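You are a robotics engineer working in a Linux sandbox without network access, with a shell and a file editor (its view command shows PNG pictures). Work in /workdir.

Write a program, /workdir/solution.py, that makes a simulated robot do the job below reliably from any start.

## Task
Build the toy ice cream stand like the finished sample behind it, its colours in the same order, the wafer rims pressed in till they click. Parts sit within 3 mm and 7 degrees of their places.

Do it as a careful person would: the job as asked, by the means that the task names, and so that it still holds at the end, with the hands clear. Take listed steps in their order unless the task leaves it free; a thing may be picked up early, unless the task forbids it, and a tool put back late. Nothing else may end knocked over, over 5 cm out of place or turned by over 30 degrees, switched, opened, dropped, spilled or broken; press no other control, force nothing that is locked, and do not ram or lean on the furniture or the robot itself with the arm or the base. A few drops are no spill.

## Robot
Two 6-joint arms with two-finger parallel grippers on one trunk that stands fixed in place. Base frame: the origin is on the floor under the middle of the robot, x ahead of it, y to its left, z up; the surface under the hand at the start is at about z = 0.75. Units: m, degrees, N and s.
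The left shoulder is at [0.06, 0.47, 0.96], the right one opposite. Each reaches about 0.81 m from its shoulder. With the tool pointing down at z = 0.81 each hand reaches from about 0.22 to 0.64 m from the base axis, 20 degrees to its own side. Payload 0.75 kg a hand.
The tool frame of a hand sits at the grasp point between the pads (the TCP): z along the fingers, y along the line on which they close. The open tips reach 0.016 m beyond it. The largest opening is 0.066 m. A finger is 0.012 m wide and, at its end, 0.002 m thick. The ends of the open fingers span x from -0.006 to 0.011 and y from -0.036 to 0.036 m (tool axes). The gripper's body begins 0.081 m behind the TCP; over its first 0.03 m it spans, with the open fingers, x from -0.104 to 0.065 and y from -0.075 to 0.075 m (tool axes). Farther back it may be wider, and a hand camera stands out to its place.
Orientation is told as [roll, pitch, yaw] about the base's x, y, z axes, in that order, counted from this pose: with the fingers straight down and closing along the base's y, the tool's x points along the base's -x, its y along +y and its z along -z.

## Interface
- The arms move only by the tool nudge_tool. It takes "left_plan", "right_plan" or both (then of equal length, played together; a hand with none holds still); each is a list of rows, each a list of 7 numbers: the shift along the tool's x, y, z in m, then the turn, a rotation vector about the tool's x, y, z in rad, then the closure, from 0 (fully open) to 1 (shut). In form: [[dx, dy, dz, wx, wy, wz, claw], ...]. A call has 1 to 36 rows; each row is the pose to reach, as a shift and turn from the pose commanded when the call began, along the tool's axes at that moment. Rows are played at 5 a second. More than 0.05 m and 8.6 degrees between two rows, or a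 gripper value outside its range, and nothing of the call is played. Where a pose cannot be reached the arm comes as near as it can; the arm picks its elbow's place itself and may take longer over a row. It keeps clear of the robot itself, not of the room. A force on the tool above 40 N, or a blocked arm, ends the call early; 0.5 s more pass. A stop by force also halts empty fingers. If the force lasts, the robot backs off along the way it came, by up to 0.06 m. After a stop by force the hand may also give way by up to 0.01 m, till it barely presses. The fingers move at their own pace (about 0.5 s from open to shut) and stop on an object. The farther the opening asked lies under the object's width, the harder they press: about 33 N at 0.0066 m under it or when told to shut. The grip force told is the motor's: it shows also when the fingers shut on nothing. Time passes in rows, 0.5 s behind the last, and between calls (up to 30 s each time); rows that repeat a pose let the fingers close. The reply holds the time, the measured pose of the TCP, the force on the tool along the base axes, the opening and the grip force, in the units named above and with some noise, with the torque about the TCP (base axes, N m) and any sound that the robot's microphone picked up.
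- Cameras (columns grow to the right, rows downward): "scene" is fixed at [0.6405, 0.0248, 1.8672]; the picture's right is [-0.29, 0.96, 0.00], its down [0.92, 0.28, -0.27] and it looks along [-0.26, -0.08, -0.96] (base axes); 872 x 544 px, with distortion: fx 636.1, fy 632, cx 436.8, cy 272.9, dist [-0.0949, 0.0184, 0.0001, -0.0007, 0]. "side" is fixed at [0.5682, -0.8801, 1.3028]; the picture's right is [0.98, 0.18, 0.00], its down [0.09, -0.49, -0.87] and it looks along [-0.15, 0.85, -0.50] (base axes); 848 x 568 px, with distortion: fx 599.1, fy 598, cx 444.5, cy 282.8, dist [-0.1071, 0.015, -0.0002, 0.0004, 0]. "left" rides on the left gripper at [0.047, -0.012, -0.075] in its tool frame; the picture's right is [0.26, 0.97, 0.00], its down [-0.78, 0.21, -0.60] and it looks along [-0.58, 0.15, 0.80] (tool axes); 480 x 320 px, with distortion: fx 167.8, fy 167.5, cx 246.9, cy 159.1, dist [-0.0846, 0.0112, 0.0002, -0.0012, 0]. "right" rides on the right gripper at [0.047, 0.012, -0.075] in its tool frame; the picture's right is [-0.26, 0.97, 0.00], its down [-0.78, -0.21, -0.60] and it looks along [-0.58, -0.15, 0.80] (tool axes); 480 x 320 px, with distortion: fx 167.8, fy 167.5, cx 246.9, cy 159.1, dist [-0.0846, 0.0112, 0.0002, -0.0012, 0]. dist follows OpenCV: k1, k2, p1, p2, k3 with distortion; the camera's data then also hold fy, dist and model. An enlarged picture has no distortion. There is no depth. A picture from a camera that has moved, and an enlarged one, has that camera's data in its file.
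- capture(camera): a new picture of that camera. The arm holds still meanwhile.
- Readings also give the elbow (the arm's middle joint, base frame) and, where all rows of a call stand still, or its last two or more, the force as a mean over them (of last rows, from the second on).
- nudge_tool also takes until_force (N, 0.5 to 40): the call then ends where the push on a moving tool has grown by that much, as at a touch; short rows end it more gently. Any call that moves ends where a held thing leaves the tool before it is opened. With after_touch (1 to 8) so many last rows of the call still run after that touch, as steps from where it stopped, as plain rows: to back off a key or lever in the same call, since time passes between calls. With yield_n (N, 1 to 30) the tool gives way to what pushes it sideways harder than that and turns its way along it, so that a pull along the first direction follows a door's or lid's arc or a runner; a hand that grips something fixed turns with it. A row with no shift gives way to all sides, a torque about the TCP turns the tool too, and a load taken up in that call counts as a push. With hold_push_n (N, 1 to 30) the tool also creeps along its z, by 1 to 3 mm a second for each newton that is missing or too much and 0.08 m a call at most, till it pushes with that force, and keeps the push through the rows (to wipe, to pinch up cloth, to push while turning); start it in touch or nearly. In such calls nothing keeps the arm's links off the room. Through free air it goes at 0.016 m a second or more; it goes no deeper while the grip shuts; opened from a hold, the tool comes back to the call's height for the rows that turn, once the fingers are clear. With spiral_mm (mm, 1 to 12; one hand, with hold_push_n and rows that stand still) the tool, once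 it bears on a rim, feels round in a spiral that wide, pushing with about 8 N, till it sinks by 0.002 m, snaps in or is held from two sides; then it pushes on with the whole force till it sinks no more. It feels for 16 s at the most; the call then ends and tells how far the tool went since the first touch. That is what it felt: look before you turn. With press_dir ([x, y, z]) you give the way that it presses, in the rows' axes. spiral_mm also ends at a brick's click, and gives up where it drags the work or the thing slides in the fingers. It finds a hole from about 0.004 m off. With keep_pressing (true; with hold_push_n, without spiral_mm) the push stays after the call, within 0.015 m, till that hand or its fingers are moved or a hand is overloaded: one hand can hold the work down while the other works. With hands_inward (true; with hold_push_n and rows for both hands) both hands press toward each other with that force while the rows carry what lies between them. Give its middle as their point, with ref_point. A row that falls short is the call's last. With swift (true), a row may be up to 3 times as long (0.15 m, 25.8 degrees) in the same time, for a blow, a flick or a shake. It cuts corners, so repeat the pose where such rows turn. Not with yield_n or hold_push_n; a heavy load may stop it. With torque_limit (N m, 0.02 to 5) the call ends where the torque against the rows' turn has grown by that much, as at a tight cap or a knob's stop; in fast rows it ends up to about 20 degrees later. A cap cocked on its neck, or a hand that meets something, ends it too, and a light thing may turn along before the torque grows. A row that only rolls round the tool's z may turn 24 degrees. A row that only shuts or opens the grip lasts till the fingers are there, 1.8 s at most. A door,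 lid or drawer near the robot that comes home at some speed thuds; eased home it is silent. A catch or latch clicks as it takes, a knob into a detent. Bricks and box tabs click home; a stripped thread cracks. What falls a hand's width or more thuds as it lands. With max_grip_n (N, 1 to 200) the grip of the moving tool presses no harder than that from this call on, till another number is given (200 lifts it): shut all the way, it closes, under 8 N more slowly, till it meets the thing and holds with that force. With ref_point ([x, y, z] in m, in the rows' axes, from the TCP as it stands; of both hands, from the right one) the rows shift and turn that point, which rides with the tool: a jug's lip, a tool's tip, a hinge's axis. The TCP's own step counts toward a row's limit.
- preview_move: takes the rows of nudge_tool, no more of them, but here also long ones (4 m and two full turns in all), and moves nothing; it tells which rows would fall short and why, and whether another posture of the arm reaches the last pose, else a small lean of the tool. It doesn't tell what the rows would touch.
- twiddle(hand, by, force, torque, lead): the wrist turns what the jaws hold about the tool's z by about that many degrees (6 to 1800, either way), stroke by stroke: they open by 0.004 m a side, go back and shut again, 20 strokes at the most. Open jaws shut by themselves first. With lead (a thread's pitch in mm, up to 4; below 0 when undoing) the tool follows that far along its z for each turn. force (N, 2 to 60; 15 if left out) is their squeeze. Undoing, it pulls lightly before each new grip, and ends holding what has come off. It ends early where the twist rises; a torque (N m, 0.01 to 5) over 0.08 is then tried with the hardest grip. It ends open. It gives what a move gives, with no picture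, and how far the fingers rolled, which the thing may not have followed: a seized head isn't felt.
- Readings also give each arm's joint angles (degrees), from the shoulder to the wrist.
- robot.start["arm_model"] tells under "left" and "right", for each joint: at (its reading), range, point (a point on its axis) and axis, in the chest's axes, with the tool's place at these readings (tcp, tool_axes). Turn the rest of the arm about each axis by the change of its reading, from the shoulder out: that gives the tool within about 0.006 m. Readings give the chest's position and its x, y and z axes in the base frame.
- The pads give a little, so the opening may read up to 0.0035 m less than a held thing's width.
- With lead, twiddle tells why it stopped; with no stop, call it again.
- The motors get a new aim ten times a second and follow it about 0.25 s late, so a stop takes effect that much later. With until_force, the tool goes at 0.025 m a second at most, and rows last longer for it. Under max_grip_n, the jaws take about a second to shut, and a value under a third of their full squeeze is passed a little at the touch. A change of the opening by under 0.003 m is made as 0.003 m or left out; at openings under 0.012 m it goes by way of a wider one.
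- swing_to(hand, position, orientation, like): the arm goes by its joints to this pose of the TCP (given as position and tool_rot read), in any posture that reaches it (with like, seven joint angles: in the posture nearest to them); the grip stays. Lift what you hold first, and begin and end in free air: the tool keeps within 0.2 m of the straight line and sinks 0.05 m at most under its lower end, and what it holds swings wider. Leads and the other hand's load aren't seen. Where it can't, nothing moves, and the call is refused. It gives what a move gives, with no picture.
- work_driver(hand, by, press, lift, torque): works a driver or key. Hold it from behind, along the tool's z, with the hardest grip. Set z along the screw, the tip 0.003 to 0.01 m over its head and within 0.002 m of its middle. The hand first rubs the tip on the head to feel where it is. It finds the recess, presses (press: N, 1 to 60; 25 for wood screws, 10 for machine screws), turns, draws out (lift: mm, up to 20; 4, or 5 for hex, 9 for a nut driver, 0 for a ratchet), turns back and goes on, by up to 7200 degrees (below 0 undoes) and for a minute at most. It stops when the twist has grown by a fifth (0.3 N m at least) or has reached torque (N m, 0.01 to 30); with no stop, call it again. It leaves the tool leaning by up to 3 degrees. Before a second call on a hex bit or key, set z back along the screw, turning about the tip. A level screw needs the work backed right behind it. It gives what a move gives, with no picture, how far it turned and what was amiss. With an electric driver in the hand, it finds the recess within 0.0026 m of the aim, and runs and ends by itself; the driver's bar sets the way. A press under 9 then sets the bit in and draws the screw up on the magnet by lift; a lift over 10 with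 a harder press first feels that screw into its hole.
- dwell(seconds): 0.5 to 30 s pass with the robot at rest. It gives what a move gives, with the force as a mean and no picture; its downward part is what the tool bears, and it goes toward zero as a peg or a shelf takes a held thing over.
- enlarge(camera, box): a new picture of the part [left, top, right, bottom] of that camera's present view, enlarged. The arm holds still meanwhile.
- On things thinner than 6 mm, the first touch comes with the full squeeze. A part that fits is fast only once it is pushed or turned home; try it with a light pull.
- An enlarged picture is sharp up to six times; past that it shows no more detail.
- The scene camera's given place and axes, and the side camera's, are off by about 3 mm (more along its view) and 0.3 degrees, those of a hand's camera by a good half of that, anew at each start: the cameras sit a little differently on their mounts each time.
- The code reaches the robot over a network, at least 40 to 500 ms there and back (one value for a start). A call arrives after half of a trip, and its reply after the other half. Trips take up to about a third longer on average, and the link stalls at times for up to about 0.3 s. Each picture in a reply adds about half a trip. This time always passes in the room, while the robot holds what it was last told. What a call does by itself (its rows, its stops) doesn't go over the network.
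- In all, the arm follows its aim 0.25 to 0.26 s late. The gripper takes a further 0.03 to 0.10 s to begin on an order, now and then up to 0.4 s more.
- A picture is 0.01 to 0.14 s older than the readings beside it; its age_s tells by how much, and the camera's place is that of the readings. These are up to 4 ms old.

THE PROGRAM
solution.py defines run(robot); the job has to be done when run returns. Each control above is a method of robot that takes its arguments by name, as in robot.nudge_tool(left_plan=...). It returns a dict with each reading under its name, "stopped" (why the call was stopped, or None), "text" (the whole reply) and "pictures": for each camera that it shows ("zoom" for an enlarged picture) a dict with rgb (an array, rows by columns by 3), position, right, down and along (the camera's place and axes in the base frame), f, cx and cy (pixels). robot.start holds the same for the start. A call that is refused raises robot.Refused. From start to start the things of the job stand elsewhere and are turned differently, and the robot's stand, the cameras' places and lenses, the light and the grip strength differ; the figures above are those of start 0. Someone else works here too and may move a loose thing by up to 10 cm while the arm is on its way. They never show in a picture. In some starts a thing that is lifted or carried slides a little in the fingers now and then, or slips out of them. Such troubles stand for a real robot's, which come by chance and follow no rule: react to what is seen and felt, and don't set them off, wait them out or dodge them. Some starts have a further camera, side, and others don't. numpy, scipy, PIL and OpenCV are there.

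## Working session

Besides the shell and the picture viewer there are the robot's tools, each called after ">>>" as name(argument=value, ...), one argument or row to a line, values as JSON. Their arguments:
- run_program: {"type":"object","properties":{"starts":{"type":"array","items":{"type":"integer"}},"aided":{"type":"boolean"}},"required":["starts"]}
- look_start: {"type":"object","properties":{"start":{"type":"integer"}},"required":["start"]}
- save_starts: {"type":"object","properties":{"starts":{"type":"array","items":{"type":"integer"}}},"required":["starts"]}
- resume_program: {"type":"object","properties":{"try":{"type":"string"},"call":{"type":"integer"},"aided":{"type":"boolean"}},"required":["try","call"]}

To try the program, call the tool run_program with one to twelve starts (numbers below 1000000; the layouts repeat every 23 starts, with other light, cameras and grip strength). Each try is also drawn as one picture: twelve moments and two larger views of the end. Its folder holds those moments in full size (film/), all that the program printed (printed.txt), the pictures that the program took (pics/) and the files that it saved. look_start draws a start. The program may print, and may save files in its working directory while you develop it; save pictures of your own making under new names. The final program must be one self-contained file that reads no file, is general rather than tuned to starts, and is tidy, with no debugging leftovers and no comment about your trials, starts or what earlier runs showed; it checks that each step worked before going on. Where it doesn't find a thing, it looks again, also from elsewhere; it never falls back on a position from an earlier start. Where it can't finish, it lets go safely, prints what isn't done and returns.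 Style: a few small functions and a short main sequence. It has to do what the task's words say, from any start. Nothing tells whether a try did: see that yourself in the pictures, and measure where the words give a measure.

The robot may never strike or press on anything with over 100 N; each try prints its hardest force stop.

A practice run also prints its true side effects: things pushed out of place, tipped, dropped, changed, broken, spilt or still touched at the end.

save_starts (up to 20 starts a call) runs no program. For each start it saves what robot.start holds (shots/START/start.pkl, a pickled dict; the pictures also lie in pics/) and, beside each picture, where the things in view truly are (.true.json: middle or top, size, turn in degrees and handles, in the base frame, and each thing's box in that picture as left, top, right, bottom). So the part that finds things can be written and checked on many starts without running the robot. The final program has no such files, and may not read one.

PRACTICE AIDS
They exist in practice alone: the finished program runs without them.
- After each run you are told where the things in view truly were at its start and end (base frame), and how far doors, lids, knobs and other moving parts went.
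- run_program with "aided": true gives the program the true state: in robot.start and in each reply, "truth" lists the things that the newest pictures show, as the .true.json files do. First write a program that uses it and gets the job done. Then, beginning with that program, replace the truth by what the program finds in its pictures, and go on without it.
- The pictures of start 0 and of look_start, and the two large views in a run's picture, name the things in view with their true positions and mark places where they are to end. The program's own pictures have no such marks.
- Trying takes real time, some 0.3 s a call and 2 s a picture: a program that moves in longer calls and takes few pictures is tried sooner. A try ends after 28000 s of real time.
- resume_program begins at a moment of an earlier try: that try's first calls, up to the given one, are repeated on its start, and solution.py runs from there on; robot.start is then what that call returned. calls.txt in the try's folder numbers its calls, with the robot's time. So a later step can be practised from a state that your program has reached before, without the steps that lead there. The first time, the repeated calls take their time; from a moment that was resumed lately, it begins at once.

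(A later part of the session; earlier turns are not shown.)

```bash
cd /workdir && cat src/p7_*.py; cat dev/hooks.py
```

```text
# ---------------------------------------------------------------- the state of the work

STAGES = (('pillar', (-1, 1)), ('deck', (0,)), ('cone', (-1, 0, 1)), ('rim', (-1, 0, 1)), ('scoop', (-1, 0, 1)))
INVENTORY = ([('base', 'white'), ('deck', 'teal'), ('rack', 'wood'), ('board', 'wood')] + [('scoop', f) for f in FLAVOURS]
             + [('pillar', 'red')] * 2 + [('cone', 'brown')] * 3 + [('rim', 'tan')] * 3)


def bearers(kind, slot):
    """The parts that this one rests on."""
    return {'pillar': [], 'deck': [('pillar', -1), ('pillar', 1)], 'cone': [('deck', 0)], 'rim': [('cone', slot)], 'scoop': [('rim', slot)]}[kind]


class World:
    """What is known: the sample, the base with the parts built on it, the loose things, and other clutter."""

    def __init__(self, robot):
        self.camera, self.arms = Camera(robot), [Arm(robot, name) for name in SIDES]
        self.sample, self.base, self.built, self.loose = [], None, {}, []
        self.flavours, self.clutter, self.view = {}, np.zeros((0, 3)), None
        self.clicked, self.presses, self.label_read = set(), {-1: 0, 0: 0, 1: 0}, False

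    @property
    def stand(self):
        return [self.base, *self.built.values()] if self.base else []

    @property
    def top(self):
        """The parts of the stand that show best where it is."""
        return [t for t in self.stand if t.kind not in ('base', 'pillar')] or self.stand

    def things(self, *without):
        return [t for t in self.sample + self.stand + self.loose if t not in without]

    def room(self, *without, extra=()):
        return Room(self.things(*without) + list(extra), self.clutter, self.sample[0].T[0, 3] + .08)

    def bodies(self):
        return [body for body in (self.sample, self.stand, *([t] for t in self.loose)) if body]

    def place(self, kind, slot):
        return Place(self.base, self.base.T @ place_of(kind, slot))

    def slots_for(self, thing):
        return [slot for slot in dict(STAGES)[thing.kind] if (thing.kind, slot) not in self.built
                and (thing.kind != 'scoop' or thing.colour == self.flavours[slot])]

    def open_places(self):
        """Stage by stage: the kind of part, and the slots that lack one and are ready for it."""
        ready = {kind: [slot for slot in slots if (kind, slot) not in self.built and all(key in self.built for key in bearers(kind, slot))]
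                 for kind, slots in STAGES}
        return [(kind, slots) for kind, slots in ready.items() if slots and self.base]

    def to_press(self):
        return [slot for kind, slot in self.built if kind == 'rim' and slot not in self.clicked and self.presses[slot] < 3]

    def undone(self):
        places = [f'{kind} {slot + 2}' for kind, slots in STAGES for slot in slots if (kind, slot) not in self.built]
        return places + [f'click of rim {slot + 2}' for slot in (-1, 0, 1) if slot not in self.clicked]

    def close_up(self, thing):
        return self.camera.zoom(self.view, thing.middle, thing.shape.radius + .03)

    def seen_from_above(self, guess, close_up, others):
        """The part as the overhead camera shows it near the guess, or None."""
        (found,), share = fitted([guess], [close_up], spread(3, 1, 2, 3), others, (12, 8, 5, 3, 2, 1.5))
        return found if share > (.35 if guess.kind in ('pillar', 'scoop') else .5) else None

    def take_on(self, thing, close_up=None):
        """Counts a loose part as part of the stand if it sits in a place that is meant for it."""
        for slot in self.slots_for(thing):
            T = self.place(thing.kind, slot).T
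            placed = thing if thing.kind == 'scoop' else thing.at(T)
            if (thing.sits_at(T, 8 * MM if thing.kind == 'cone' else 4 * MM, 6 * MM if thing.kind == 'rim' else 4 * MM)
                    and self.seen_from_above(placed, close_up or self.close_up(placed), self.things(thing))):
                self.loose.remove(thing)
                self.built[thing.kind, slot] = placed
        return thing not in self.loose

    def missing(self):
        left = list(INVENTORY)
        for thing in self.stand + self.loose + [arm.load for arm in self.arms if arm.load]:
            left.remove((thing.kind, thing.colour))
        return left

    def travel(self, arm, goal):
        for leg in clear_way(arm, goal, self.room()):
            arm.follow(leg)

    @staticmethod
    def parked(arm):
        return np.abs(arm.q - PARK * arm.mirror(arm.side)).max() < 5 * DEG

    def park(self, arm):
        if not self.parked(arm):
            self.travel(arm, PARK * arm.mirror(arm.side))

    def look_around(self):
        """Pictures of the table from both hands' cameras."""
        views = []
        for arm in self.arms:
            arm.grip(OPENING)
            for q in LOOKOUTS * arm.mirror(arm.side):
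                arm.follow(joint_line(arm.q, q))
                views.append(arm.look(self.things()))
            arm.follow(joint_line(arm.q, PARK * arm.mirror(arm.side)))
        return views

    def find_missing(self, view, more_views=()):
        for kind, colour in self.missing():
            kinds = [k for k, c in dict.fromkeys(self.missing()) if c == colour]
            thing = search(view, kinds, colour, self.things(), more_views)
            if thing and thing.kind == 'base':
                self.base = thing.at(thing.T @ pose(rz(np.pi * (thing.T[:3, 0] @ self.sample[0].T[:3, 0] < 0))))
            elif thing:
                self.loose.append(thing)

    def begin(self):
        """Finds everything, calibrates the cameras and arms on it, and reads the sample's colours."""
        for arm in self.arms:
            arm.follow(joint_line(arm.q, PARK * arm.mirror(arm.side)))
        view = self.camera.look([])
        self.sample, _ = find_body(view, sample_things(pose(rz(-90 * DEG), (.72, 0, TABLE))), [], 20)
        self.find_missing(view)
        zooms = [self.camera.zoom(view, np.array([x, y, TABLE]), .2) for x in (.33, .62) for y in (-.3, .3)]
        views = self.look_around()
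        for arm in self.arms:
            first_errors(arm, [v for v in views if v.camera is arm], self.things())
        adjust([self.camera, *self.arms], views + zooms, self.bodies())
        self.read_flavours(views + zooms)
        self.loose = [t for t in self.loose if t.kind != 'cone' and tilt_of(t.T) < 10 * DEG]
        self.view = self.camera.look(self.things())
        self.find_all(views)

    def read_flavours(self, views):
        scoops, votes = [t for t in self.sample if t.kind == 'scoop'], np.zeros((3, 3))
        for view, (i, scoop) in itertools.product(views, enumerate(scoops)):
            pixel = view.project(scoop.middle)
            if view.shows(pixel) and not hidden(scoop.middle[None], view.eye, self.things(scoop))[0]:
                votes[i] += [view.lookup(view.share(flavour), pixel) for flavour in FLAVOURS]
        order = max(itertools.permutations(range(3)), key=lambda order: votes[range(3), order].sum())
        for slot, scoop, i in zip((-1, 0, 1), scoops, order):
            self.flavours[slot] = scoop.colour = FLAVOURS[i]

    def still_there(self, body):
        """Whether the overhead view shows these things where they are believed to be, as far as it shows them."""
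        if not self.view.shows(self.view.project(body[0].middle), 15):
            return True
        moved, share = fitted(body, [self.view], spread(2, .1, .01, 2), self.things(*body), (2, 1.5))
        return share > (.7 if body[0].kind == 'deck' else .4) and apart(body[0].T, moved[0].T)[0] < 3 * MM

    def colour_shows(self, thing, view):
        """How much of the part's outline the view shows filled with its colour, as far as other things leave it free."""
        points = apply(thing.T, thing.shape.skin)
        points = points[view.shows(view.project(points)) & ~hidden(points, view.eye, [thing], -1 * MM)]
        points = points[~hidden(points, view.eye, self.things(thing), 2 * MM)]
        pixels = view.project(points + .15 * (thing.middle - points))
        return view.lookup(view.share(*kindred(thing.colour)), pixels).mean() if len(points) > 15 else 1.0

    def built_holds(self):
        """Whether all parts of the stand are still in their places; it forgets those that are not."""
        view, count = self.camera.zoom(self.view, self.base.middle + .06 * UP, .15), len(self.built)
        for key, thing in reversed(list(self.built.items())):
            if not any(key in bearers(*other) for other in self.built) and self.colour_shows(thing, view) < .3:
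                print(f'A {thing.kind} has left its place.')
                del self.built[key]
                if thing.kind == 'rim':
                    self.clicked.discard(key[1])
        return len(self.built) == count

    def find_stand(self):
        found, share = find_body(self.view, self.top, self.things(*self.stand), 45)
        if share > .35:
            move_along(self.stand, found[0].T @ inv(self.top[0].T))

    def survey(self, afresh=False):
        """Checks with the overhead camera that all is where it was, and finds what is not, or all loose parts afresh."""
        for arm in self.arms:
            self.park(arm)
        self.view = self.camera.look(self.things())
        self.loose = [t for t in self.loose if self.still_there([t]) and not (afresh and t.kind in GRIPS)]
        if self.base and not self.still_there(self.stand):
            self.find_stand()
        self.find_again()
        if self.built and not self.built_holds():
            self.find_again()

    def find_again(self):
        """Looks for missing parts: first where they belong, then everywhere."""
        for kind, slots in self.open_places():
            for slot in slots:
                guess = Thing(kind, self.place(kind, slot).T, self.flavours[slot] if kind == 'scoop' else None)
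                if (kind, guess.colour) in self.missing() and (found := self.seen_from_above(guess, self.close_up(guess), self.things())):
                    self.loose.append(found)
        self.find_all(self.look_around() if any(kind in GRIPS or kind == 'base' for kind, _ in self.missing()) else [])

    def find_all(self, more_views):
        self.find_missing(self.view, more_views)
        for view in more_views:
            self.find_missing(view)
        self.find_clutter()

    def find_clutter(self):
        """Points on whatever else lies on the table."""
        grid = np.stack(np.meshgrid(np.arange(.2, .8, .008), np.arange(-.75, .75, .008), [TABLE + .025]), -1).reshape(-1, 3)
        foreign = self.view.share('toy', 'yellow') > .7
        for thing in self.things():
            foreign &= cv2.dilate(self.view.paint(thing.shape.solids, thing.T), np.ones((9, 9))) == 0
        pixels = self.view.project(grid)
        found = grid[self.view.shows(pixels) & (self.view.lookup(cv2.erode(foreign.astype(np.uint8), np.ones((3, 3))), pixels) > 0)]
        self.clutter = np.vstack([found + UP * z for z in (-.015, 0, .02)])

    def finished(self, before=None):
        """The parts of the stand in the places that they will have, or those of them that come before this kind."""
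        stages = itertools.takewhile(lambda stage: stage[0] != before, STAGES)
        return [Thing(kind, self.place(kind, slot).T, 'any') for kind, slots in stages for slot in slots]

    def free_spots(self, thing, attitude, count=60):
        """Places on the table where the part can be put down in this attitude, with one heading or another."""
        turns = [R for R in rz(np.arange(0, 360, 40) * DEG) @ attitude if np.ptp(thing.shape.corners @ R[0]) < .19]
        spots = np.stack(np.meshgrid(np.arange(.29, .63, .04), self.sample[0].T[1, 3] + np.arange(-.4, .41, .05)), -1).reshape(-1, 2)
        poses = np.array([resting(thing.kind, R, spot) for spot in spots for R in turns])
        poses = poses[apply(poses, thing.shape.corners)[..., 0].min(1) > table_front(self.sample) + .01]
        free = self.room(thing, extra=self.finished()).clearance(thing.shape.solids, poses)
        poses = poses[free >= np.clip(np.sort(free)[-30], .005, .024)]
        return [Place(None, T) for T in CHANCE.permutation(poses)[:count]]

    def stations(self, thing):
        """Free places where a part can be put down on its way: in its holder or on the table.  One that lies
        oddly may also be put down as it is, or so far turned that it settles the usual way."""
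        kind, tilt, usual = thing.kind, tilt_of(thing.T) / DEG, LYING[thing.kind][0][0]
        places = [Place(holder, T) for holder in self.loose for T in seats(holder, kind)]
        places = [p for p in places if all(norm(t.middle - thing.at(p.T).middle) > .05 for t in self.things(p.support))]
        spots, halfway = self.free_spots(thing, rx(usual * DEG)), np.clip(tilt, *SETTLES.get(kind, (0, 0)))
        if abs(halfway - usual) > 8:
            turn_over = rx((halfway - usual) * DEG) @ rz(30 * DEG * (kind == 'rim'))
            places += [Place(None, resting(kind, p.T[:3, :3] @ turn_over, thing.at(p.T).middle, TABLE + 6 * MM), p) for p in spots]
        if kind == 'scoop' and tilt > 125:
            places += self.free_spots(thing, rx(SCOOP_ON_SIDE * DEG))
        if kind == 'deck' and tilt > 90:
            return [Place(None, p.T @ DECK_ON_END, p) for p in spots] + spots + self.free_spots(thing, rx(np.pi), 30)
        return places + spots + (self.free_spots(thing, thing.T[:3, :3], 30) if abs(tilt - halfway) > 8 else [])


# ======== development hooks
import pickle,time,traceback,sys,io,glob
np.set_printoptions(precision=1,suppress=True,linewidth=200)
KINDS={'stand base':'base','cone deck':'deck','stand pillar':'pillar','wafer cone':'cone','wafer rim':'rim','ice cream scoop':'scoop'}
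class Spy:
    def __init__(s,r): s.what=''; s.hand=None; s.r=r; s.start=r.start; s.Refused=r.Refused; s.n=0; s.truth=[]; s.verbose=False; s.clock=0
    def __getattr__(s,name):
        if name in('k','dz'): raise AttributeError(name)
        def f(**k):
            s.n+=1; s.last=out=getattr(s.r,name)(**k); s.truth=out.get('truth') or s.truth; s.clock=out.get('clock',s.clock)
            if name in('nudge_tool','dwell'):
                t=[l for l in out['text'].split('\n') if l.strip() and 'allow a turn' not in l and not l.startswith(('left_','right_','clock','chest'))]
                extra={a:b for a,b in k.items() if not a.endswith('_plan')}
                txt=' | '.join(t)
                if out['stopped'] or (txt and not txt.startswith('stops so far')) or s.verbose: print(f'      #{s.n}',extra,out['stopped'],txt[:400])
            return out
        return f
def _draw(view,things,name):
    im=(255*(np.clip(view.rgb[...,::-1],0,255)/255)**.8).astype(np.uint8); k=2 if view.size[0]<600 else 1
    im=cv2.resize(im,None,fx=k,fy=k,interpolation=cv2.INTER_CUBIC)
    for t in things:
        l=Outline(t,view,[o for o in things if o is not t])
        for p,r in zip((l.pixels+.5)*k-.5,l.border): cv2.circle(im,tuple(int(x) for x in np.round(p*16)),12,(0,255,255) if r else (255,255,0),-1,cv2.LINE_AA,4)
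    cv2.putText(im,name,(5,22),0,.8,(0,0,255),2)
    cv2.imwrite(f'd{SPY.n:04d}_{name}.jpg',im)
class _P(pickle.Pickler):
    def persistent_id(s,o):
        if o is SPY: return ('spy',)
        if isinstance(o,type) and globals().get(o.__name__) is o: return ('cls',o.__name__)
        if isinstance(o,Shape): return ('shape',[k for k in SHAPES if SHAPES[k] is o][0])
class _U(pickle.Unpickler):
    def persistent_load(s,p): return SPY if p[0]=='spy' else globals()[p[1]] if p[0]=='cls' else SHAPES[p[1]]
View.__getstate__=lambda s:{**s.__dict__,'memory':{},'rgb':s.rgb.astype(np.uint8)}
def _vs(s,d): s.__dict__.update(d); s.rgb=s.rgb.astype(np.float32)
View.__setstate__=_vs
def save_state(tag,*a):
    with open(f'{tag}{SPY.n:04d}.pkl','wb') as f: _P(f).dump((SPY.world,*a))
def load_state(path):
    out=_U(open(path,'rb')).load(); SPY.world=out[0]; SPY.n=int(path[-8:-4]); return out
@(lambda g:setattr(World,'__init__',(lambda f:lambda s,r:(f(s,r),setattr(SPY,'world',s))[0])(World.__init__)))
def _(): pass
def _d(A,B,p=None):
    x=untwist(B@inv(A),A[:3,3] if p is None else p); return f'{x[:3]*1000}{x[3:]/DEG}'
def _wrap(name,owner=None):
    def deco(g):
        f=getattr(owner,name) if owner else globals()[name]
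        h=lambda *a,**k: g(f,*a,**k)
        if owner: setattr(owner,name,h)
        else: globals()[name]=h
    return deco
ALLK={**KINDS,'wooden cone stand':'rack','peg board':'board'}
def _frame(world):
    A,B=[],[]
    for t in world.loose+[world.base]:
        c=[x['centre'] for x in SPY.truth if ALLK.get(x['name'])==t.kind and norm(t.middle-x['centre'])<.012]
        if c and t.kind!='cone': A.append(t.middle); B.append(c[0])
    if len(A)>=6 or not hasattr(SPY,'k'):
        A,B=np.array(A),np.array(B); SPY.k=np.polyfit(B[:,:2]@[1,1j],A[:,:2]@[1,1j],1); SPY.dz=np.median(A[:,2]-B[:,2])
def _true(thing):
    c=[x for x in SPY.truth if ALLK.get(x['name'])==thing.kind]
    if not c or not hasattr(SPY,'k'): return None
    x=min(c,key=lambda x:norm(thing.middle-x['centre'])); z=np.polyval(SPY.k,x['centre'][0]+1j*x['centre'][1])
    return np.array([z.real,z.imag,x['centre'][2]+SPY.dz]),x.get('tilt',0),x['yaw']+np.angle(SPY.k[0])/DEG
def _err(thing,true=None):
    true=true or _true(thing)
    if not true: return ''
    e=(thing.middle-true[0])*1000; n=LIKE_SIDES.get(thing.kind,2); yaw=(np.arctan2(thing.T[1,0],thing.T[0,0])/DEG-true[2]+180/n)%(360/n)-180/n
    dt=tilt_of(thing.T)/DEG-true[1]
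    return f'ERR{e} {dt:.1f} '+('%.1f'%yaw if true[1]<15 and thing.kind!='scoop' else '-')+(' !!' if norm(e)>2.5 or abs(dt)>3.5 else '')
@_wrap('tracked')
def _(f,things,views,near,far,others,axes=np.eye(3)):
    out=f(things,views,near,far,others,axes); SPY.tracked=out
    with open(f'case{SPY.n:04d}_{things[0].kind}.pkl','wb') as g: _P(g).dump((things,views,near,far,others,axes,_true(out[0][0]),getattr(SPY,'what','')))
    _draw(views[0],out[0]+(list(others) if SPY.what=='refit' else []),SPY.what+'_'+things[0].kind)
    return out
@_wrap('refit')
def _(f,world,body,views,how_far,*a):
    T=body[0].T; SPY.what='refit'; ok=f(world,body,views,how_far,*a)
    print(f'   #{SPY.n} refit',body[0].kind,_d(T,body[0].T),'share %.2f'%SPY.tracked[1],'FAR'*SPY.tracked[2],'' if ok else 'BAD',_err(body[0]))
    return ok
@_wrap('in_hand')
def _(f,world,arm):
    T=arm.load.T; SPY.what='hand'
    try: return f(world,arm)
    finally:
        if arm.holding: print(f'   #{SPY.n} in_hand gap %.1f/%.1f'%(arm.gap*1000,arm.hold.width*1000),_d(T,arm.load.T,np.array([0,0,.008])),'share %.2f'%SPY.tracked[1],'FAR'*SPY.tracked[2],_err(arm.carried))
@_wrap('begin',World)
def _(f,world):
    SPY.hand=[]; f(world); _frame(world)
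    print('begin errors:',*[t.kind+_err(t) for t in world.loose+[world.base] if '!!' in _err(t)])
    v=world.view; W,H=v.size; tiles=[]
    if TILES:
        px=v.project(np.array([(x,y,z) for x in np.arange(.18,.8,.02) for y in np.arange(-.5,.62,.02) for z in (.75,.8)]+[(.72,y,.94) for y in (-.15,0,.15)]))
        px=px[v.shows(px)]; w=int(.43*v.scale(np.array([.45,0,.75]))); h=int(w*H/W); lo,hi=px.min(0),px.max(0)
        for x in np.linspace(max(0,lo[0]-4),min(W,hi[0]+4)-w,int(np.ceil((hi[0]-lo[0])/(w-12)))).astype(int):
            for y in np.linspace(max(0,lo[1]-4),min(H,hi[1]+4)-h,int(np.ceil((hi[1]-lo[1])/(h-12)))).astype(int):
                if ((px>(x,y))&(px<(x+w,y+h))).all(1).sum()>4: tiles.append(SPY.enlarge(camera='scene',box=[int(x),int(y),int(x+w),int(y+h)])['pictures']['zoom'])
        r=SPY.capture(camera='scene')
        pickle.dump(dict(start=SPY.start,tiles=tiles,hand=SPY.hand,scene=r['pictures']['scene'],truth=r.get('truth')),open('data.pkl','wb'))
    SPY.hand=None
TILES=False
@_wrap('look',Arm)
def _(f,arm,things):
    v=f(arm,things)
    if getattr(SPY,'hand',None) is not None: SPY.hand.append((arm.name,arm.q,arm.gap,SPY.last['pictures'][arm.name]))
    return v
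@_wrap('pick')
def _(f,world,thing,arm,grip,T):
    G=grip.G; lean=np.arctan2(-G[:2,2]@(rz(np.pi/2)@G[:3,1])[:2],-G[2,2])/DEG
    save_state('pick',thing,arm,grip,T)
    print(f'#{SPY.n} t={SPY.clock:.0f} cpu={time.process_time():.0f} PICK',thing.kind,thing.colour,thing.middle*1000,'tilt %.0f'%(tilt_of(thing.T)/DEG),arm.name,'usual' if grip.usual else 'IMPROV',np.array(grip.figures),'w %.1f tool %.0f'%(grip.width*1000,np.arccos(-T[2,2])/DEG),'q',arm.joints(T)/DEG)
    return f(world,thing,arm,grip,T)
@_wrap('put')
def _(f,world,arm,place):
    save_state('put',arm,place)
    print(f'#{SPY.n} PUT',place.support and place.support.kind,place.T[:3,3]*1000)
    return f(world,arm,place)
def _low(f,arm,*a):
    SPY.T=a[0]; print(f'   #{SPY.n} lower q',arm.q/DEG,'tool %.0f'%(np.arccos(-arm.T[2,2])/DEG))
    SPY.log=True
    try: return f(arm,*a)
    finally: SPY.log=None
@_wrap('lay_down')
def _(f,world,arm,place):
    f(world,arm,place); print(f'#{SPY.n} laid',arm.q/DEG,'tool %.0f'%(np.arccos(-arm.T[2,2])/DEG),arm.gap,arm.reply['stopped'])
for _n in('lower','step_in'): _wrap(_n)(_low)
@_wrap('press_home')
def _(f,world,slot):
    save_state('press',slot); print(f'#{SPY.n} PRESS',slot); SPY.log='press'; SPY.T=world.place('rim',slot).T
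    try: return f(world,slot)
    finally: SPY.log=None
@_wrap('sits_at',Thing)
def _(f,thing,T,*a):
    r=f(thing,T,*a)
    if apart(T,thing.T)[0]<.04: print('   sits_at',r,_d(T,thing.T,thing.middle))
    return r
@_wrap('play',Arm)
def _(f,arm,aims):
    try: return f(arm,aims)
    finally:
        if SPY.log=='press': print(f'      #{SPY.n} tip',(apply(arm.T,np.array([PAD_X,0,TIP]))-SPY.T[:3,3])*1000,'tool %.0f'%(np.arccos(-arm.T[2,2])/DEG),'F',np.array(arm.reply[arm.name+'_contact_force']))
        elif SPY.log: print(f'      #{SPY.n} at',_d(SPY.T,arm.carried.T),'F',np.array(arm.reply[arm.name+'_contact_force']))
@_wrap('survey',World)
def _(f,world,*a,**k):
    if not any(t.load for t in world.arms): save_state('survey')
    before=world.things(); f(world,*a,**k); _draw(world.view,world.things(),'survey')
    print(f'   #{SPY.n} survey new:',[(t.kind,(t.middle*1000).round().tolist(),round(tilt_of(t.T)/DEG)) for t in world.things() if t not in before],'missing',world.missing())
    b=[t for t in SPY.truth if t['name']=='stand base']
    if b:
        _frame(world); B=pose(rz(b[0]['yaw']*DEG),[*b[0]['centre'][:2],TABLE]); out=[]
        for t in SPY.truth:
            p=apply(inv(B),np.array(t['centre']))*1000
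            if t['name'] in KINDS and abs(p[0])<130 and abs(p[1])<40 and t is not b[0]: out.append('%s(%.0f,%.0f,%.0f;%d,%d)'%(KINDS[t['name']][:2],*p,(t['yaw']-b[0]['yaw']+30)%60-30,t.get('tilt',0)))
        print('      TRUE base',b[0]['centre'],b[0]['yaw'],*out)
@_wrap('colour_shows',World)
def _(f,world,thing,view):
    r=f(world,thing,view)
    if r<.7: print('      shows',thing.kind,'%.2f'%r)
    return r
@_wrap('seen_from_above',World)
def _(f,world,guess,view,others):
    r=f(world,guess,view,others); print('      above',guess.kind,bool(r),'%.2f'%fitted([guess],[view],spread(3,1,2,3),others,(12,8,5,3,2,1.5))[1]); return r
@_wrap('find_stand',World)
def _(f,world):
    T=world.base.T; f(world); print('   FIND_STAND',_d(T,world.base.T),_err(world.base))
@_wrap('swung')
def _(f,arm,view,others):
    r=f(arm,view,others); print('      swung edges %.2f vs %.2f'%(edges_found(r,[view],others),edges_found(SPY.tracked[0][0],[view],others)),_err(r)); return r
@_wrap('read_label')
def _(f,world):
    save_state('label'); a=dict(world.flavours); f(world); print('FLAVOURS',world.flavours,'A reversed' if a!=world.flavours else '')
@_wrap('grip',Arm)
def _(f,arm,gap,*a):
    f(arm,gap,*a)
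    if gap==0: print(f'   #{SPY.n} shut {a} %.1f'%(arm.gap*1000))
@_wrap('settle',Arm)
def _(f,arm,T,within,tries=3):
    seen=[]; mv=arm.move
    arm.move=lambda *a,**k:(seen.append(_d(T,arm.T)),mv(*a,**k))[1]
    try: return f(arm,T,within,tries)
    except Failed:
        print('      HELD',*seen,_d(T,arm.T),'q',arm.q/DEG,'want',arm.joints(T)/DEG,'F',np.array(arm.reply[arm.name+'_contact_force'])); seen=[]; raise
    finally:
        del arm.move
        if len(seen)>1: print('      settle',*seen,_d(T,arm.T))
@_wrap('shove')
def _(f,world,arm,ends):
    print(f'#{SPY.n} SHOVE',arm.name,*apply(ends,np.array([[PAD_X,0,TIP]]))*1000,'q',arm.joints(ends[0])/DEG); SPY.log='press'; SPY.T=np.eye(4)
    try: return f(world,arm,ends)
    finally: SPY.log=None
@_wrap('propped')
def _(f,thing,views,others):
    t=time.process_time(); r=f(thing,views,others); e=edges_found(thing,views[:7],others)
    if r is not thing or e<.7: print('      propped',thing.kind,len(views),'edges %.2f'%e,_err(thing),*(['-> %.2f'%edges_found(r,views[:7],others),_err(r)] if r is not thing else []),'cpu %.1f'%(time.process_time()-t))
    return r
DROP={}
@_wrap('travel',World)
def _(f,world,arm,goal):
    if arm.load and DROP.get(arm.load.kind,0)>0 and norm(arm.tool_at(goal)[:2,3]-world.base.middle[:2])<.15 and DROP['rng'].random()<DROP['p']:
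        DROP[arm.load.kind]-=1; path=np.vstack(clear_way(arm,goal,world.room())); k=int(np.ceil(len(path)*DROP['rng'].uniform(DROP.get('lo',.45),1)))
        arm.follow(path[:max(k-2,1)]); arm.claw=0.
        if k>2: arm.follow(path[k-2:k])
        print(f'#{SPY.n} DROP',arm.load.kind,arm.carried.middle*1000); arm.grip(OPENING); arm.grip(0)
        raise Failed('test drop of the '+arm.load.kind)
    return f(world,arm,goal)
_run=run
def run(robot):
    global SPY
    SPY=Spy(robot); SPY.log=None; t0=time.process_time(); real,buf=sys.stdout,io.StringIO(); sys.stdout=buf
    try: globals().get('experiment',_run)(SPY)
    except Exception: print(traceback.format_exc()[-900:])
    finally: sys.stdout=real; open('log.txt','w').write(buf.getvalue())
    print(*[l[:150] for l in buf.getvalue().split('\n') if l.startswith(('Trying','Not done','The stand','Cut short','A ','  File','Trace')) or 'Error' in l][-8:],sep='\n')
    print('END calls',SPY.n,'clock',SPY.clock,'cpu %.0f'%(time.process_time()-t0),'MB',__import__('resource').getrusage(0).ru_maxrss//1000)
```

```bash
cd /workdir && cat src/p8_*.py
```

```text
# ---------------------------------------------------------------- picking and placing

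ENTRY = {'pillar': 16 * MM, 'deck': 16 * MM, 'cone': 20 * MM, 'rim': 14 * MM, 'scoop': 18 * MM}
SOCKET_DEPTH, RIM_TOP, PRESS_GAP = 12 * MM, 17 * MM, 30


def refit(world, guide, views, near, riders=()):
    """Corrects the pose of things that stand together from these views, if the first of them shows them."""
    found, share, far_off = tracked(guide, views, near, 2 * near, world.things(*guide))
    if share < (.55 if far_off else .35):
        return False
    move_along({*guide, *riders}, found[0].T @ inv(guide[0].T))
    return True


def refit_support(world, support, view):
    guide, riders = (world.top, world.stand) if support is world.base else ([support], [])
    in_sight = border_found(guide, view, world.things(*guide))[1] > 20
    return in_sight and refit(world, guide, [view], spread(1.5, .1, .02, 1), riders)


def swung(arm, view, others):
    """The best fit for a held part that may have slid, or swung about the line between the pads."""
    frame, trials = arm.T @ shift(PAD_X, 0, TIP - 8 * MM), []
    how_far = np.array([4, .5, 4, 1, 8, 1] if arm.hold.usual else [8, 3, 8, 12, 10, 12]) * MM_AND_DEG
    for swing in frame @ pose(ry(np.arange(-90, 91, 15) * DEG)) @ inv(frame):
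        part = arm.load.at(swing @ arm.T @ arm.taken)
        part.T = rough_align([part], view, frame, how_far, others, tries=300) @ part.T
        trials.append(part.at(align([part], [view], frame, how_far, others, (8, 6, 4, 3, 2, 1.5))[0] @ part.T))
    return max(trials, key=lambda part: edges_found(part, [view], others))


def in_hand(world, arm):
    """Checks that the part is still held, and corrects its pose in the tool's frame.  Returns the view past it."""
    if not arm.holding:
        raise Failed(f'the {arm.load.kind} is not in the fingers')
    view, others, kind = arm.look(world.things()), world.things(), arm.load.kind
    wobble, pitch = 1 if arm.hold.usual else 4, 8 if kind == 'rim' else 2
    near, far = np.array([[1.5, .5, 1.5, wobble, pitch, wobble], [6, .5, 6, wobble, 12, wobble]]) * MM_AND_DEG
    (part,), share, slid = tracked([arm.load.at(arm.T @ arm.taken)], [view], near, far, others, arm.T[:3, :3])
    if share < .75 and kind != 'scoop':
        other = swung(arm, view, others)
        if edges_found(other, [view], others) > edges_found(part, [view], others) + .12:
            part, share, slid = other, edges_found(other, [view], others), True
    if share < (.25 if kind == 'scoop' else .4):
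        raise Failed(f'the {kind} does not sit in the fingers as it should')
    arm.load.T = inv(arm.T) @ part.T
    if slid:
        arm.taken = arm.load.T
    view.blind |= cv2.dilate(view.paint(part.shape.solids, part.T), np.ones((5, 5)))
    return view


def check_attitude(world, thing, views):
    """From above it is hard to tell how high a part lies, and which way up a scoop is; the hand's views tell."""
    others = world.things(thing)
    if thing.kind == 'scoop' and len(views) > 2:
        other, _ = identify(Arm.zoom(views[0], thing.middle, .05), ['scoop'], thing.colour, thing.middle, others, views[1:])
    else:
        other = propped(thing, views[::-1], others)
    differs = norm(other.middle - thing.middle) > 4 * MM or tilt_of(inv(thing.T) @ other.T) > 10 * DEG
    if differs and edges_found(other, views[:-1], others) > edges_found(thing, views[:-1], others) + .08:
        thing.T = other.T
        raise Failed(f'the {thing.kind} lies otherwise than it seemed')


def pick(world, thing, arm, grip, T):
    """Takes the part with the tool at T, or as far from T as the part turns out to be from where it seemed."""
    G, spot, views = inv(thing.T) @ T, thing.middle, [world.close_up(thing)]
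    arm.grip(grip.opening * MM)
    world.travel(arm, arm.joints(T @ shift(z=-BACK_OFF)))
    for distance in (BACK_OFF, .024):
        arm.settle(thing.T @ G @ shift(z=-distance), 3 * MM)
        views.insert(0, arm.look(world.things()))
        if not refit(world, [thing], views, leeway(thing)):
            world.loose.remove(thing)
            raise Failed(f'the {thing.kind} is not where it was')
        if norm(thing.middle - spot) > 12 * MM:
            raise Failed(f'the {thing.kind} has been moved')
        check_attitude(world, thing, views)
    if world.take_on(thing, views[-1]):
        return let_go(arm)
    lowest = apply(thing.T @ G, hand_corners(grip.opening))[:, 2].min()
    T = above(thing.T @ G, max(0, TABLE + OFF_TABLE - lowest))
    arm.move(T @ shift(z=-3 * MM), .005)
    arm.settle(T, 1.5 * MM, tries=5)
    for force in (7, grip.force):
        arm.grip(0, force)
    if not max(grip.width - (14 if thing.kind == 'cone' else 7) * MM, 5 * MM) < arm.gap < grip.width + 5 * MM:
        arm.grip(grip.opening * MM)
        raise Failed(f'the fingers did not get the {thing.kind}')
    world.loose.remove(thing)
    off = untwist(inv(arm.T) @ thing.T @ G) * [1, 0, 1, 0, 1, 0]
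    arm.taken, arm.hold = twist(off) @ inv(G), grip
    arm.load = thing.at(arm.taken)
    arm.move(above(arm.T, LIFT[thing.kind]), .006)
    in_hand(world, arm)


def bring(world, arm, places):
    """Carries the held part to above the best of the places.  Returns that place, or None if it reaches none."""
    place = best_release(arm, places, world.room())
    if place:
        hover = above(place.T, LIFT[arm.load.kind]) @ inv(arm.load.T)
        world.travel(arm, arm.joints(hover))
        arm.settle(hover, 3 * MM)
    return place


def sight(world, arm, support):
    """Looks at the held part and at what it is to go on; from aside, if the part itself hides that."""
    hover, view = arm.T, in_hand(world, arm)
    if support is None or refit_support(world, support, view):
        return
    for aside in (.07, .13):
        world.travel(arm, arm.joints(shift(-aside, 0, .3 * aside) @ hover))
        if refit_support(world, support, in_hand(world, arm)):
            return world.travel(arm, arm.joints(hover))
    raise Failed(f'the {support.kind} is not where it was')


def lower(arm, T):
    """Sets the held part down at T, with a light push."""
    tool, foot = T @ inv(arm.load.T), arm.load.T[:3, 3]
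    arm.line_up(above(tool, ENTRY[arm.load.kind]), foot)
    arm.slide(above(tool, -1 * MM), -1.5 * UP, foot)


def step_in(arm, T, attempt):
    """Works the held pillar into its socket: tilted, its low side first, along the line in which the arm is stiff."""
    def tool(side, ahead, up, tilt):
        edge = above(T, SOCKET_DEPTH + up * MM) @ side @ shift(y=(12 + ahead) * MM)
        return edge @ pose(rx(-tilt * DEG)) @ shift(y=-12 * MM) @ inv(side) @ inv(arm.load.T)

    outward, foot = unit((T[:3, 3] - arm.shoulder) * [1, 1, 0]), arm.load.T[:3, 3]
    sides = sorted(sides_of('pillar'), key=lambda side: -abs((T @ side)[:3, 1] @ outward + .05))
    reach = [arm.joints(np.array([tool(side, -5, 8, 12), tool(side, 1.5, -3, 12)])) for side in sides]
    sides = [side for side, q in zip(sides, reach) if in_range(q).all() and q[:, 2].min() > 38 * DEG][:2]
    if not sides:
        return lower(arm, T)
    side = sides[attempt % len(sides)]
    arm.line_up(tool(side, -5, 4, 12), foot)
    for ahead, up, tilt, push in ((-5, -2.5, 12, 1.5), (1.5, -3, 12, 1.5), (.5, -6, 4, 3)):
        arm.slide(tool(side, ahead, up, tilt), -push * UP, foot)
    if arm.carried.T[2, 3] < T[2, 3] + SOCKET_DEPTH - 1 * MM:
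        arm.slide(tool(side, 0, -13, 0), -3 * UP, foot)


def seat(world, arm, place):
    """Brings the held part into the place and checks that it sits there."""
    kind, support = arm.load.kind, place.support
    for attempt in range(4):
        turned = bring(world, arm, [place])
        if not turned:
            raise Failed(f'the {kind} cannot be put in its place the way it is held')
        before = arm.load.T
        sight(world, arm, support)
        if apart(before, arm.load.T)[1] > 8 * DEG:
            continue
        if support is world.base and kind == 'pillar':
            step_in(arm, turned.T, attempt)
        else:
            lower(arm, turned.T)
        view = in_hand(world, arm)
        if support:
            refit_support(world, support, view)
        if arm.carried.sits_at(turned.T, 7 * MM if support else .02, 6 * MM if support and kind != 'cone' else .012):
            return
        arm.slide(above(arm.T, 1 * MM))
        arm.move(above(arm.T, LIFT[kind]), .006)
    raise Failed(f'the {kind} does not go in')


def lay_down(world, arm, place):
    """Stands the deck on one end and lays it down, letting it swing between the fingers while the hand rights itself."""
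    if not (turned := bring(world, arm, [place])):
        raise Failed('the deck cannot be turned over the way it is held')
    lower(arm, turned.T)
    deck, pinch = arm.carried, shift(PAD_X, 0, TIP - 5 * MM)
    corners, start, share = apply(deck.T, deck.shape.corners), arm.T @ pinch, np.linspace(0, 1, 25)[1:, None]
    foot, axis = corners[np.argsort(corners[:, 2])[:2]].mean(0), unit(np.cross(deck.T[:3, 2], UP))
    arc = foot + turn(axis * share * (tilt_of(deck.T) - 3 * DEG)) @ (start[:3, 3] - foot)
    paths = [pose(turn(-axis * share ** 2 * back * DEG) @ start[:3, :3], arc) @ inv(pinch) for back in range(30, 91, 10)]
    costs = [sum(cheapest(arm, T[None], 'deck', arm.hold.opening, world.room())[0] for T in path[5::6]) for path in paths]
    if min(costs) < np.inf:
        arm.grip(0, 7)
        with contextlib.suppress(Failed):
            arm.follow(arm.joints(paths[np.argmin(costs)]))


def let_go(arm):
    """Opens the fingers and draws the hand back."""
    if arm.strain.any():
        arm.slide(arm.T)
    if arm.load:
        arm.grip(arm.hold.opening * MM)
    arm.load = None
    way = arm.joints(between(arm.T, arm.T @ shift(z=-BACK_OFF), .008))
    arm.follow(way[in_range(way)])


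def put(world, arm, place):
    """Sets the held part in the place, draws the hand back and looks where the part has come to rest."""
    if arm.load.kind == 'deck' and place.rest is not place:
        lay_down(world, arm, place)
    else:
        seat(world, arm, place)
    thing = arm.carried
    let_go(arm)
    world.loose.append(thing)
    view = arm.look(world.things())
    world.park(arm)
    close_up = world.close_up(thing)
    seen = refit(world, [thing], [view, close_up], spread(2, 2, 3, 3))
    if place.support is world.base:
        refit_support(world, world.base, view)
        if not (seen and world.take_on(thing, close_up)):
            raise Failed(f'the {thing.kind} does not sit in its place')


def fingertips_on(world, rim):
    """The best way to put the fingertips on a rim: the arm, its tool's pose, and the point of it that touches."""
    room, options = world.room(rim), []
    for arm, lean in itertools.product(world.arms, np.arange(-50, 51, 10) * DEG):
        tip = np.array([PAD_X - np.sign(lean) * 8 * MM, 0, TIP])
        tools = above(rim.T, RIM_TOP) @ sides_of('scoop') @ pose(ry(lean) @ DOWN) @ shift(*-tip)
        cost, best = cheapest(arm, tools, 'rim', PRESS_GAP, room)
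        options += [(cost + norm(arm.T[:3, 3] - rim.middle) * 3, arm, tools[best], tip)] if cost < np.inf else []
    if not options:
        raise Failed('no hand reaches the rim to press it')
    return min(options, key=lambda option: option[0])[1:]


def press_home(world, slot):
    """Presses a rim into its cone with the fingertips till it clicks."""
    rim = world.built['rim', slot]
    arm, T, tip = fingertips_on(world, rim)
    G, heard = inv(rim.T) @ T, ''
    arm.grip(PRESS_GAP * MM)
    world.travel(arm, arm.joints(above(T, LIFT['rim'])))
    if not refit_support(world, world.base, arm.look(world.things())):
        raise Failed('the stand is not where it was')
    T = rim.T @ G
    arm.line_up(above(T, 7 * MM), tip)
    for force in (3, 10, 15, 20, 25, 30, 0):
        if not heard or not force:
            arm.slide(T, -force * UP, tip)
            heard += ''.join(word for word in ('snap', 'click') if word in str(arm.reply.get('heard')))
    arm.move(above(T, LIFT['rim']), .006)
    world.presses[slot] += 1
    if not heard:
        raise Failed('the rim did not click')
    world.clicked.add(slot)


def read_label(world):
    """The sample's label faces the robot.  A base that shows its blank side instead gets the colours the other way round."""
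    def marks():
        across, up = np.meshgrid(np.arange(-50, 51, 2), np.arange(4, 13, 2))
        return apply(world.base.T, np.stack([across.ravel(), np.full(across.size, -46), up.ravel()], 1) * MM), across.ravel()

    (points, across), room, options = marks(), world.room(), []
    for arm, heading, lean, distance in itertools.product(world.arms, range(50, 131, 20), (0, 15, 30), (.16, .2)):
        tool = world.base.T @ pose(rz(heading * DEG) @ ry(-lean * DEG) @ DOWN, (0, -46 * MM, 8 * MM)) @ shift(*-apply(arm.mount, distance * UP))
        if not hidden(points, apply(tool, arm.mount[:3, 3]), world.things(world.base), 2 * MM).any():
            options.append((cheapest(arm, tool[None], 'rim', 66, room)[0] + abs(heading - 90) / 10 - lean / 10 + 30 * distance, arm, tool))
    cost, arm, tool = min(options, key=lambda option: option[0], default=(np.inf, None, None))
    if cost < np.inf:
        arm.grip(OPENING)
        world.travel(arm, arm.joints(tool))
        view = arm.look(world.things())
        if not refit_support(world, world.base, view):
            raise Failed('the stand is not where it was')
        red, green, _ = view.lookup(view.rgb, view.project(marks()[0])).T
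        tint = np.log(green / red)
        if tint[np.abs(across) < 15].mean() - np.median(tint[np.abs(across) > 28]) < .06:
            world.flavours = {slot: world.flavours[-slot] for slot in world.flavours}
    world.label_read = True


def free_hand(world, arm):
    """After a mishap: sets down on the table what the hand still holds, and draws the hand back."""
    if arm.holding:
        arm.slide(above(arm.T, 1 * MM))
        thing = arm.carried
        for attitude in (rx(LYING[thing.kind][0][0] * DEG), thing.T[:3, :3]):
            place = bring(world, arm, world.free_spots(thing, attitude))
            if place:
                lower(arm, place.T)
                break
    if arm.load or not world.parked(arm):
        let_go(arm)


# ---------------------------------------------------------------- the job

def lies_over(thing, other):
    """Whether the other would meet the thing if it were lifted."""
    lifted = above(other.T, np.array([.006, .02, .035]))
    return thing.middle[2] > other.middle[2] and Room([thing]).clearance(other.shape.solids, lifted).min() < -2 * MM


def walled_in(world, thing):
    """Whether the stand will be in the way when the part's turn comes."""
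    stand = world.finished(before=thing.kind)
    if Room(stand).clearance(thing.shape.solids, above(thing.T, np.array([0, .02, .035]))).min() < 6 * MM:
        return True
    room = Room(world.sample + [world.base] + stand)
    return norm(thing.middle - world.base.middle) < .25 and easiest_pick(world.arms, thing, room) > 14


def routes(world, thing, slots, doubt, direct=True):
    """The cheapest route for the part to each of the slots.  Stations and improvised grips are only tried as need be."""
    def plan(stations=(), grips=()):
        found = [route(world.arms, thing, [world.place(thing.kind, slot)], stations, room, doubt, direct, grips) for slot in slots]
        return found, [cost for cost, _ in found]

    room = world.room(thing)
    found, costs = plan()
    if max(costs) > 2.5 * MOVE_COST:
        stations = world.stations(thing)
        found, costs = plan(stations)
        if min(costs) > 3 * MOVE_COST and (min(costs) == np.inf or easiest_pick(world.arms, thing, room) > 6):
            found, costs = plan(stations, [grip for arm in world.arms for grip in improvised(arm, thing, room)])
    return found


def set_aside(world, thing, doubt):
    """The move that takes a part to a station from which it can go on well."""
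    return min(routes(world, thing, world.slots_for(thing), doubt, direct=False), key=lambda found: found[0])[1]


def build_on(world, parts, slots, doubt):
    """The hardest move of the best way to share these parts out among the slots."""
    found = {}
    for thing in parts:
        own = [slot for slot in slots if slot in world.slots_for(thing)]
        found.update(zip(itertools.product([thing], own), routes(world, thing, own, doubt)) if own else ())
    costs = np.array([[min(found.get((thing, slot), [np.inf])[0], 999) for slot in slots] for thing in parts])
    chosen = [found[parts[i], slots[j]] for i, j in zip(*linear_sum_assignment(costs)) if costs[i, j] < 999]
    return max(chosen, key=lambda r: r[0], default=(0, None))[1]


def moves(world, doubt):
    """Moves that would get on with the job, or None where there is no way; the most pressing first."""
    parts = [t for t in world.loose if t.kind in GRIPS]
    for kind, slots in world.open_places():
        due = [t for t in parts if t.kind == kind]
        for thing in parts:
            if thing not in due and (any(lies_over(thing, t) for t in due) or walled_in(world, thing)):
                yield set_aside(world, thing, doubt)
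        free = [t for t in due if not any(lies_over(other, t) for other in parts)]
        if free:
            yield build_on(world, free, slots, doubt)
            for thing in parts:
                if thing not in due and any(Room([t]).clearance(thing.shape.solids, thing.T[None]) < FAR for t in free):
                    yield set_aside(world, thing, doubt)


def distance_off(world, thing):
    return min(norm(thing.middle - arm.shoulder) for arm in world.arms)


def better_spots(world, thing, room):
    """The shifts along the table that would bring a part within easier reach, best first."""
    def awkwardness(part):
        return min(easiest_pick(world.arms, part, room), 30) + 200 * distance_off(world, part)

    level = turn(np.cross(thing.T[:3, 2], UP) * thing.T[2, 2] * (thing.kind == 'deck')) @ thing.T[:3, :3]
    ways = PUSH * rz(np.arange(0, 360, 15) * DEG)[:, :, 0]
    poses = np.array([resting(thing.kind, level, thing.middle + way) for way in ways])
    free = (room.clearance(thing.shape.solids, poses) > 3 * MM) & (poses[:, 0, 3] > table_front(world.sample) + .05)
    costs = np.array([awkwardness(thing.at(T)) for T in poses[free]])
    return ways[free][np.argsort(costs)][np.sort(costs) < awkwardness(thing) - 2]


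def pushes(world, parts):
    """For parts that no grip can get: an arm, and the poses between which its shut fingertips push one to a better spot."""
    for thing in parts:
        room, whole, skin = world.room(thing), world.room(), apply(thing.T, thing.shape.skin)
        for way, arm in itertools.product(better_spots(world, thing, room), world.arms):
            back = skin[np.abs((skin - thing.middle) @ unit(np.cross(UP, way))) < 15 * MM]
            back = back[back @ unit(way) < (back @ unit(way)).min() + 6 * MM]
            heading, lean, roll = CHANCE.uniform(0, [360, 62, 360], (8000, 3)).T * DEG
            starts = pose(rz(heading) @ ry(lean) @ DOWN @ rz(roll), CHANCE.choice(back, 8000) - .2 * way) @ shift(-PAD_X, 0, -TIP)
            ends = pose(p=np.outer([0, 1.2], way)) @ starts[:, None]
            ends = ends[effort(arm, ends[:, 1], 'rim', 0, room) < np.inf][:500]
            for i, obstacles in enumerate((whole, room)):
                ends = ends[obstacles.clearance(hand_shape(0), ends[:, i]) > 2 * MM] if len(ends) else ends
            if (best := cheapest(arm, ends[:, 0], 'rim', 0, whole)[1]) is not None:
                yield arm, ends[best]


def shove(world, arm, ends):
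    start, end = ends
    arm.grip(0, 7)
    world.travel(arm, arm.joints(above(start, LIFT['rim'])))
    for T in (start, end, above(end, LIFT['rim'])):
        arm.move(T, .004)
    raise Failed('a part had to be pushed to where it can be gripped')


def next_step(world, doubt):
    """Does the next thing that the job needs."""
    parts, due = [t for t in world.loose if t.kind in GRIPS], dict(world.open_places())
    far_off = (t for t in parts if distance_off(world, t) > .74 and not set_aside(world, t, 0))
    if world.to_press():
        press_home(world, world.to_press()[0])
    elif push := next(pushes(world, far_off), None):
        shove(world, *push)
    elif 'scoop' in due and not world.label_read:
        read_label(world)
    elif move := next(filter(None, moves(world, doubt)), None):
        thing, arm, grip, T, place = move
        pick(world, thing, arm, grip, T)
        if arm.load:
            put(world, arm, place)
    elif not any(world.take_on(thing) for thing in parts):
        if not (push := next(pushes(world, [t for t in parts if t.kind in due]), None)):
            raise Failed('no part that is needed is found within reach')
        shove(world, *push)


def clear_hands(world):
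    for arm in world.arms:
        free_hand(world, arm)
        world.park(arm)


def build(world):
    """Works step by step, with a look from above after each.  After several setbacks all parts are found
    afresh, and there is more chance in the choice of a grip."""
    setbacks, doubt = 0, 0.0
    for _ in range(70):
        try:
            clear_hands(world)
            world.survey(afresh=setbacks in (3, 5, 7))
            if not world.undone():
                return
            next_step(world, doubt)
            setbacks, doubt = 0, doubt / 2
        except Failed as trouble:
            print('Trying again:', trouble)
            setbacks, doubt = setbacks + 1, doubt + 1
        if setbacks > 7:
            return


def run(robot):
    world = World(robot)
    for stage in (World.begin, build, clear_hands):
        try:
            stage(world)
        except Failed as trouble:
            print('Cut short:', trouble)
    print('Not done: ' + ', '.join(world.undone()) if world.undone() else 'The stand is built.')
```

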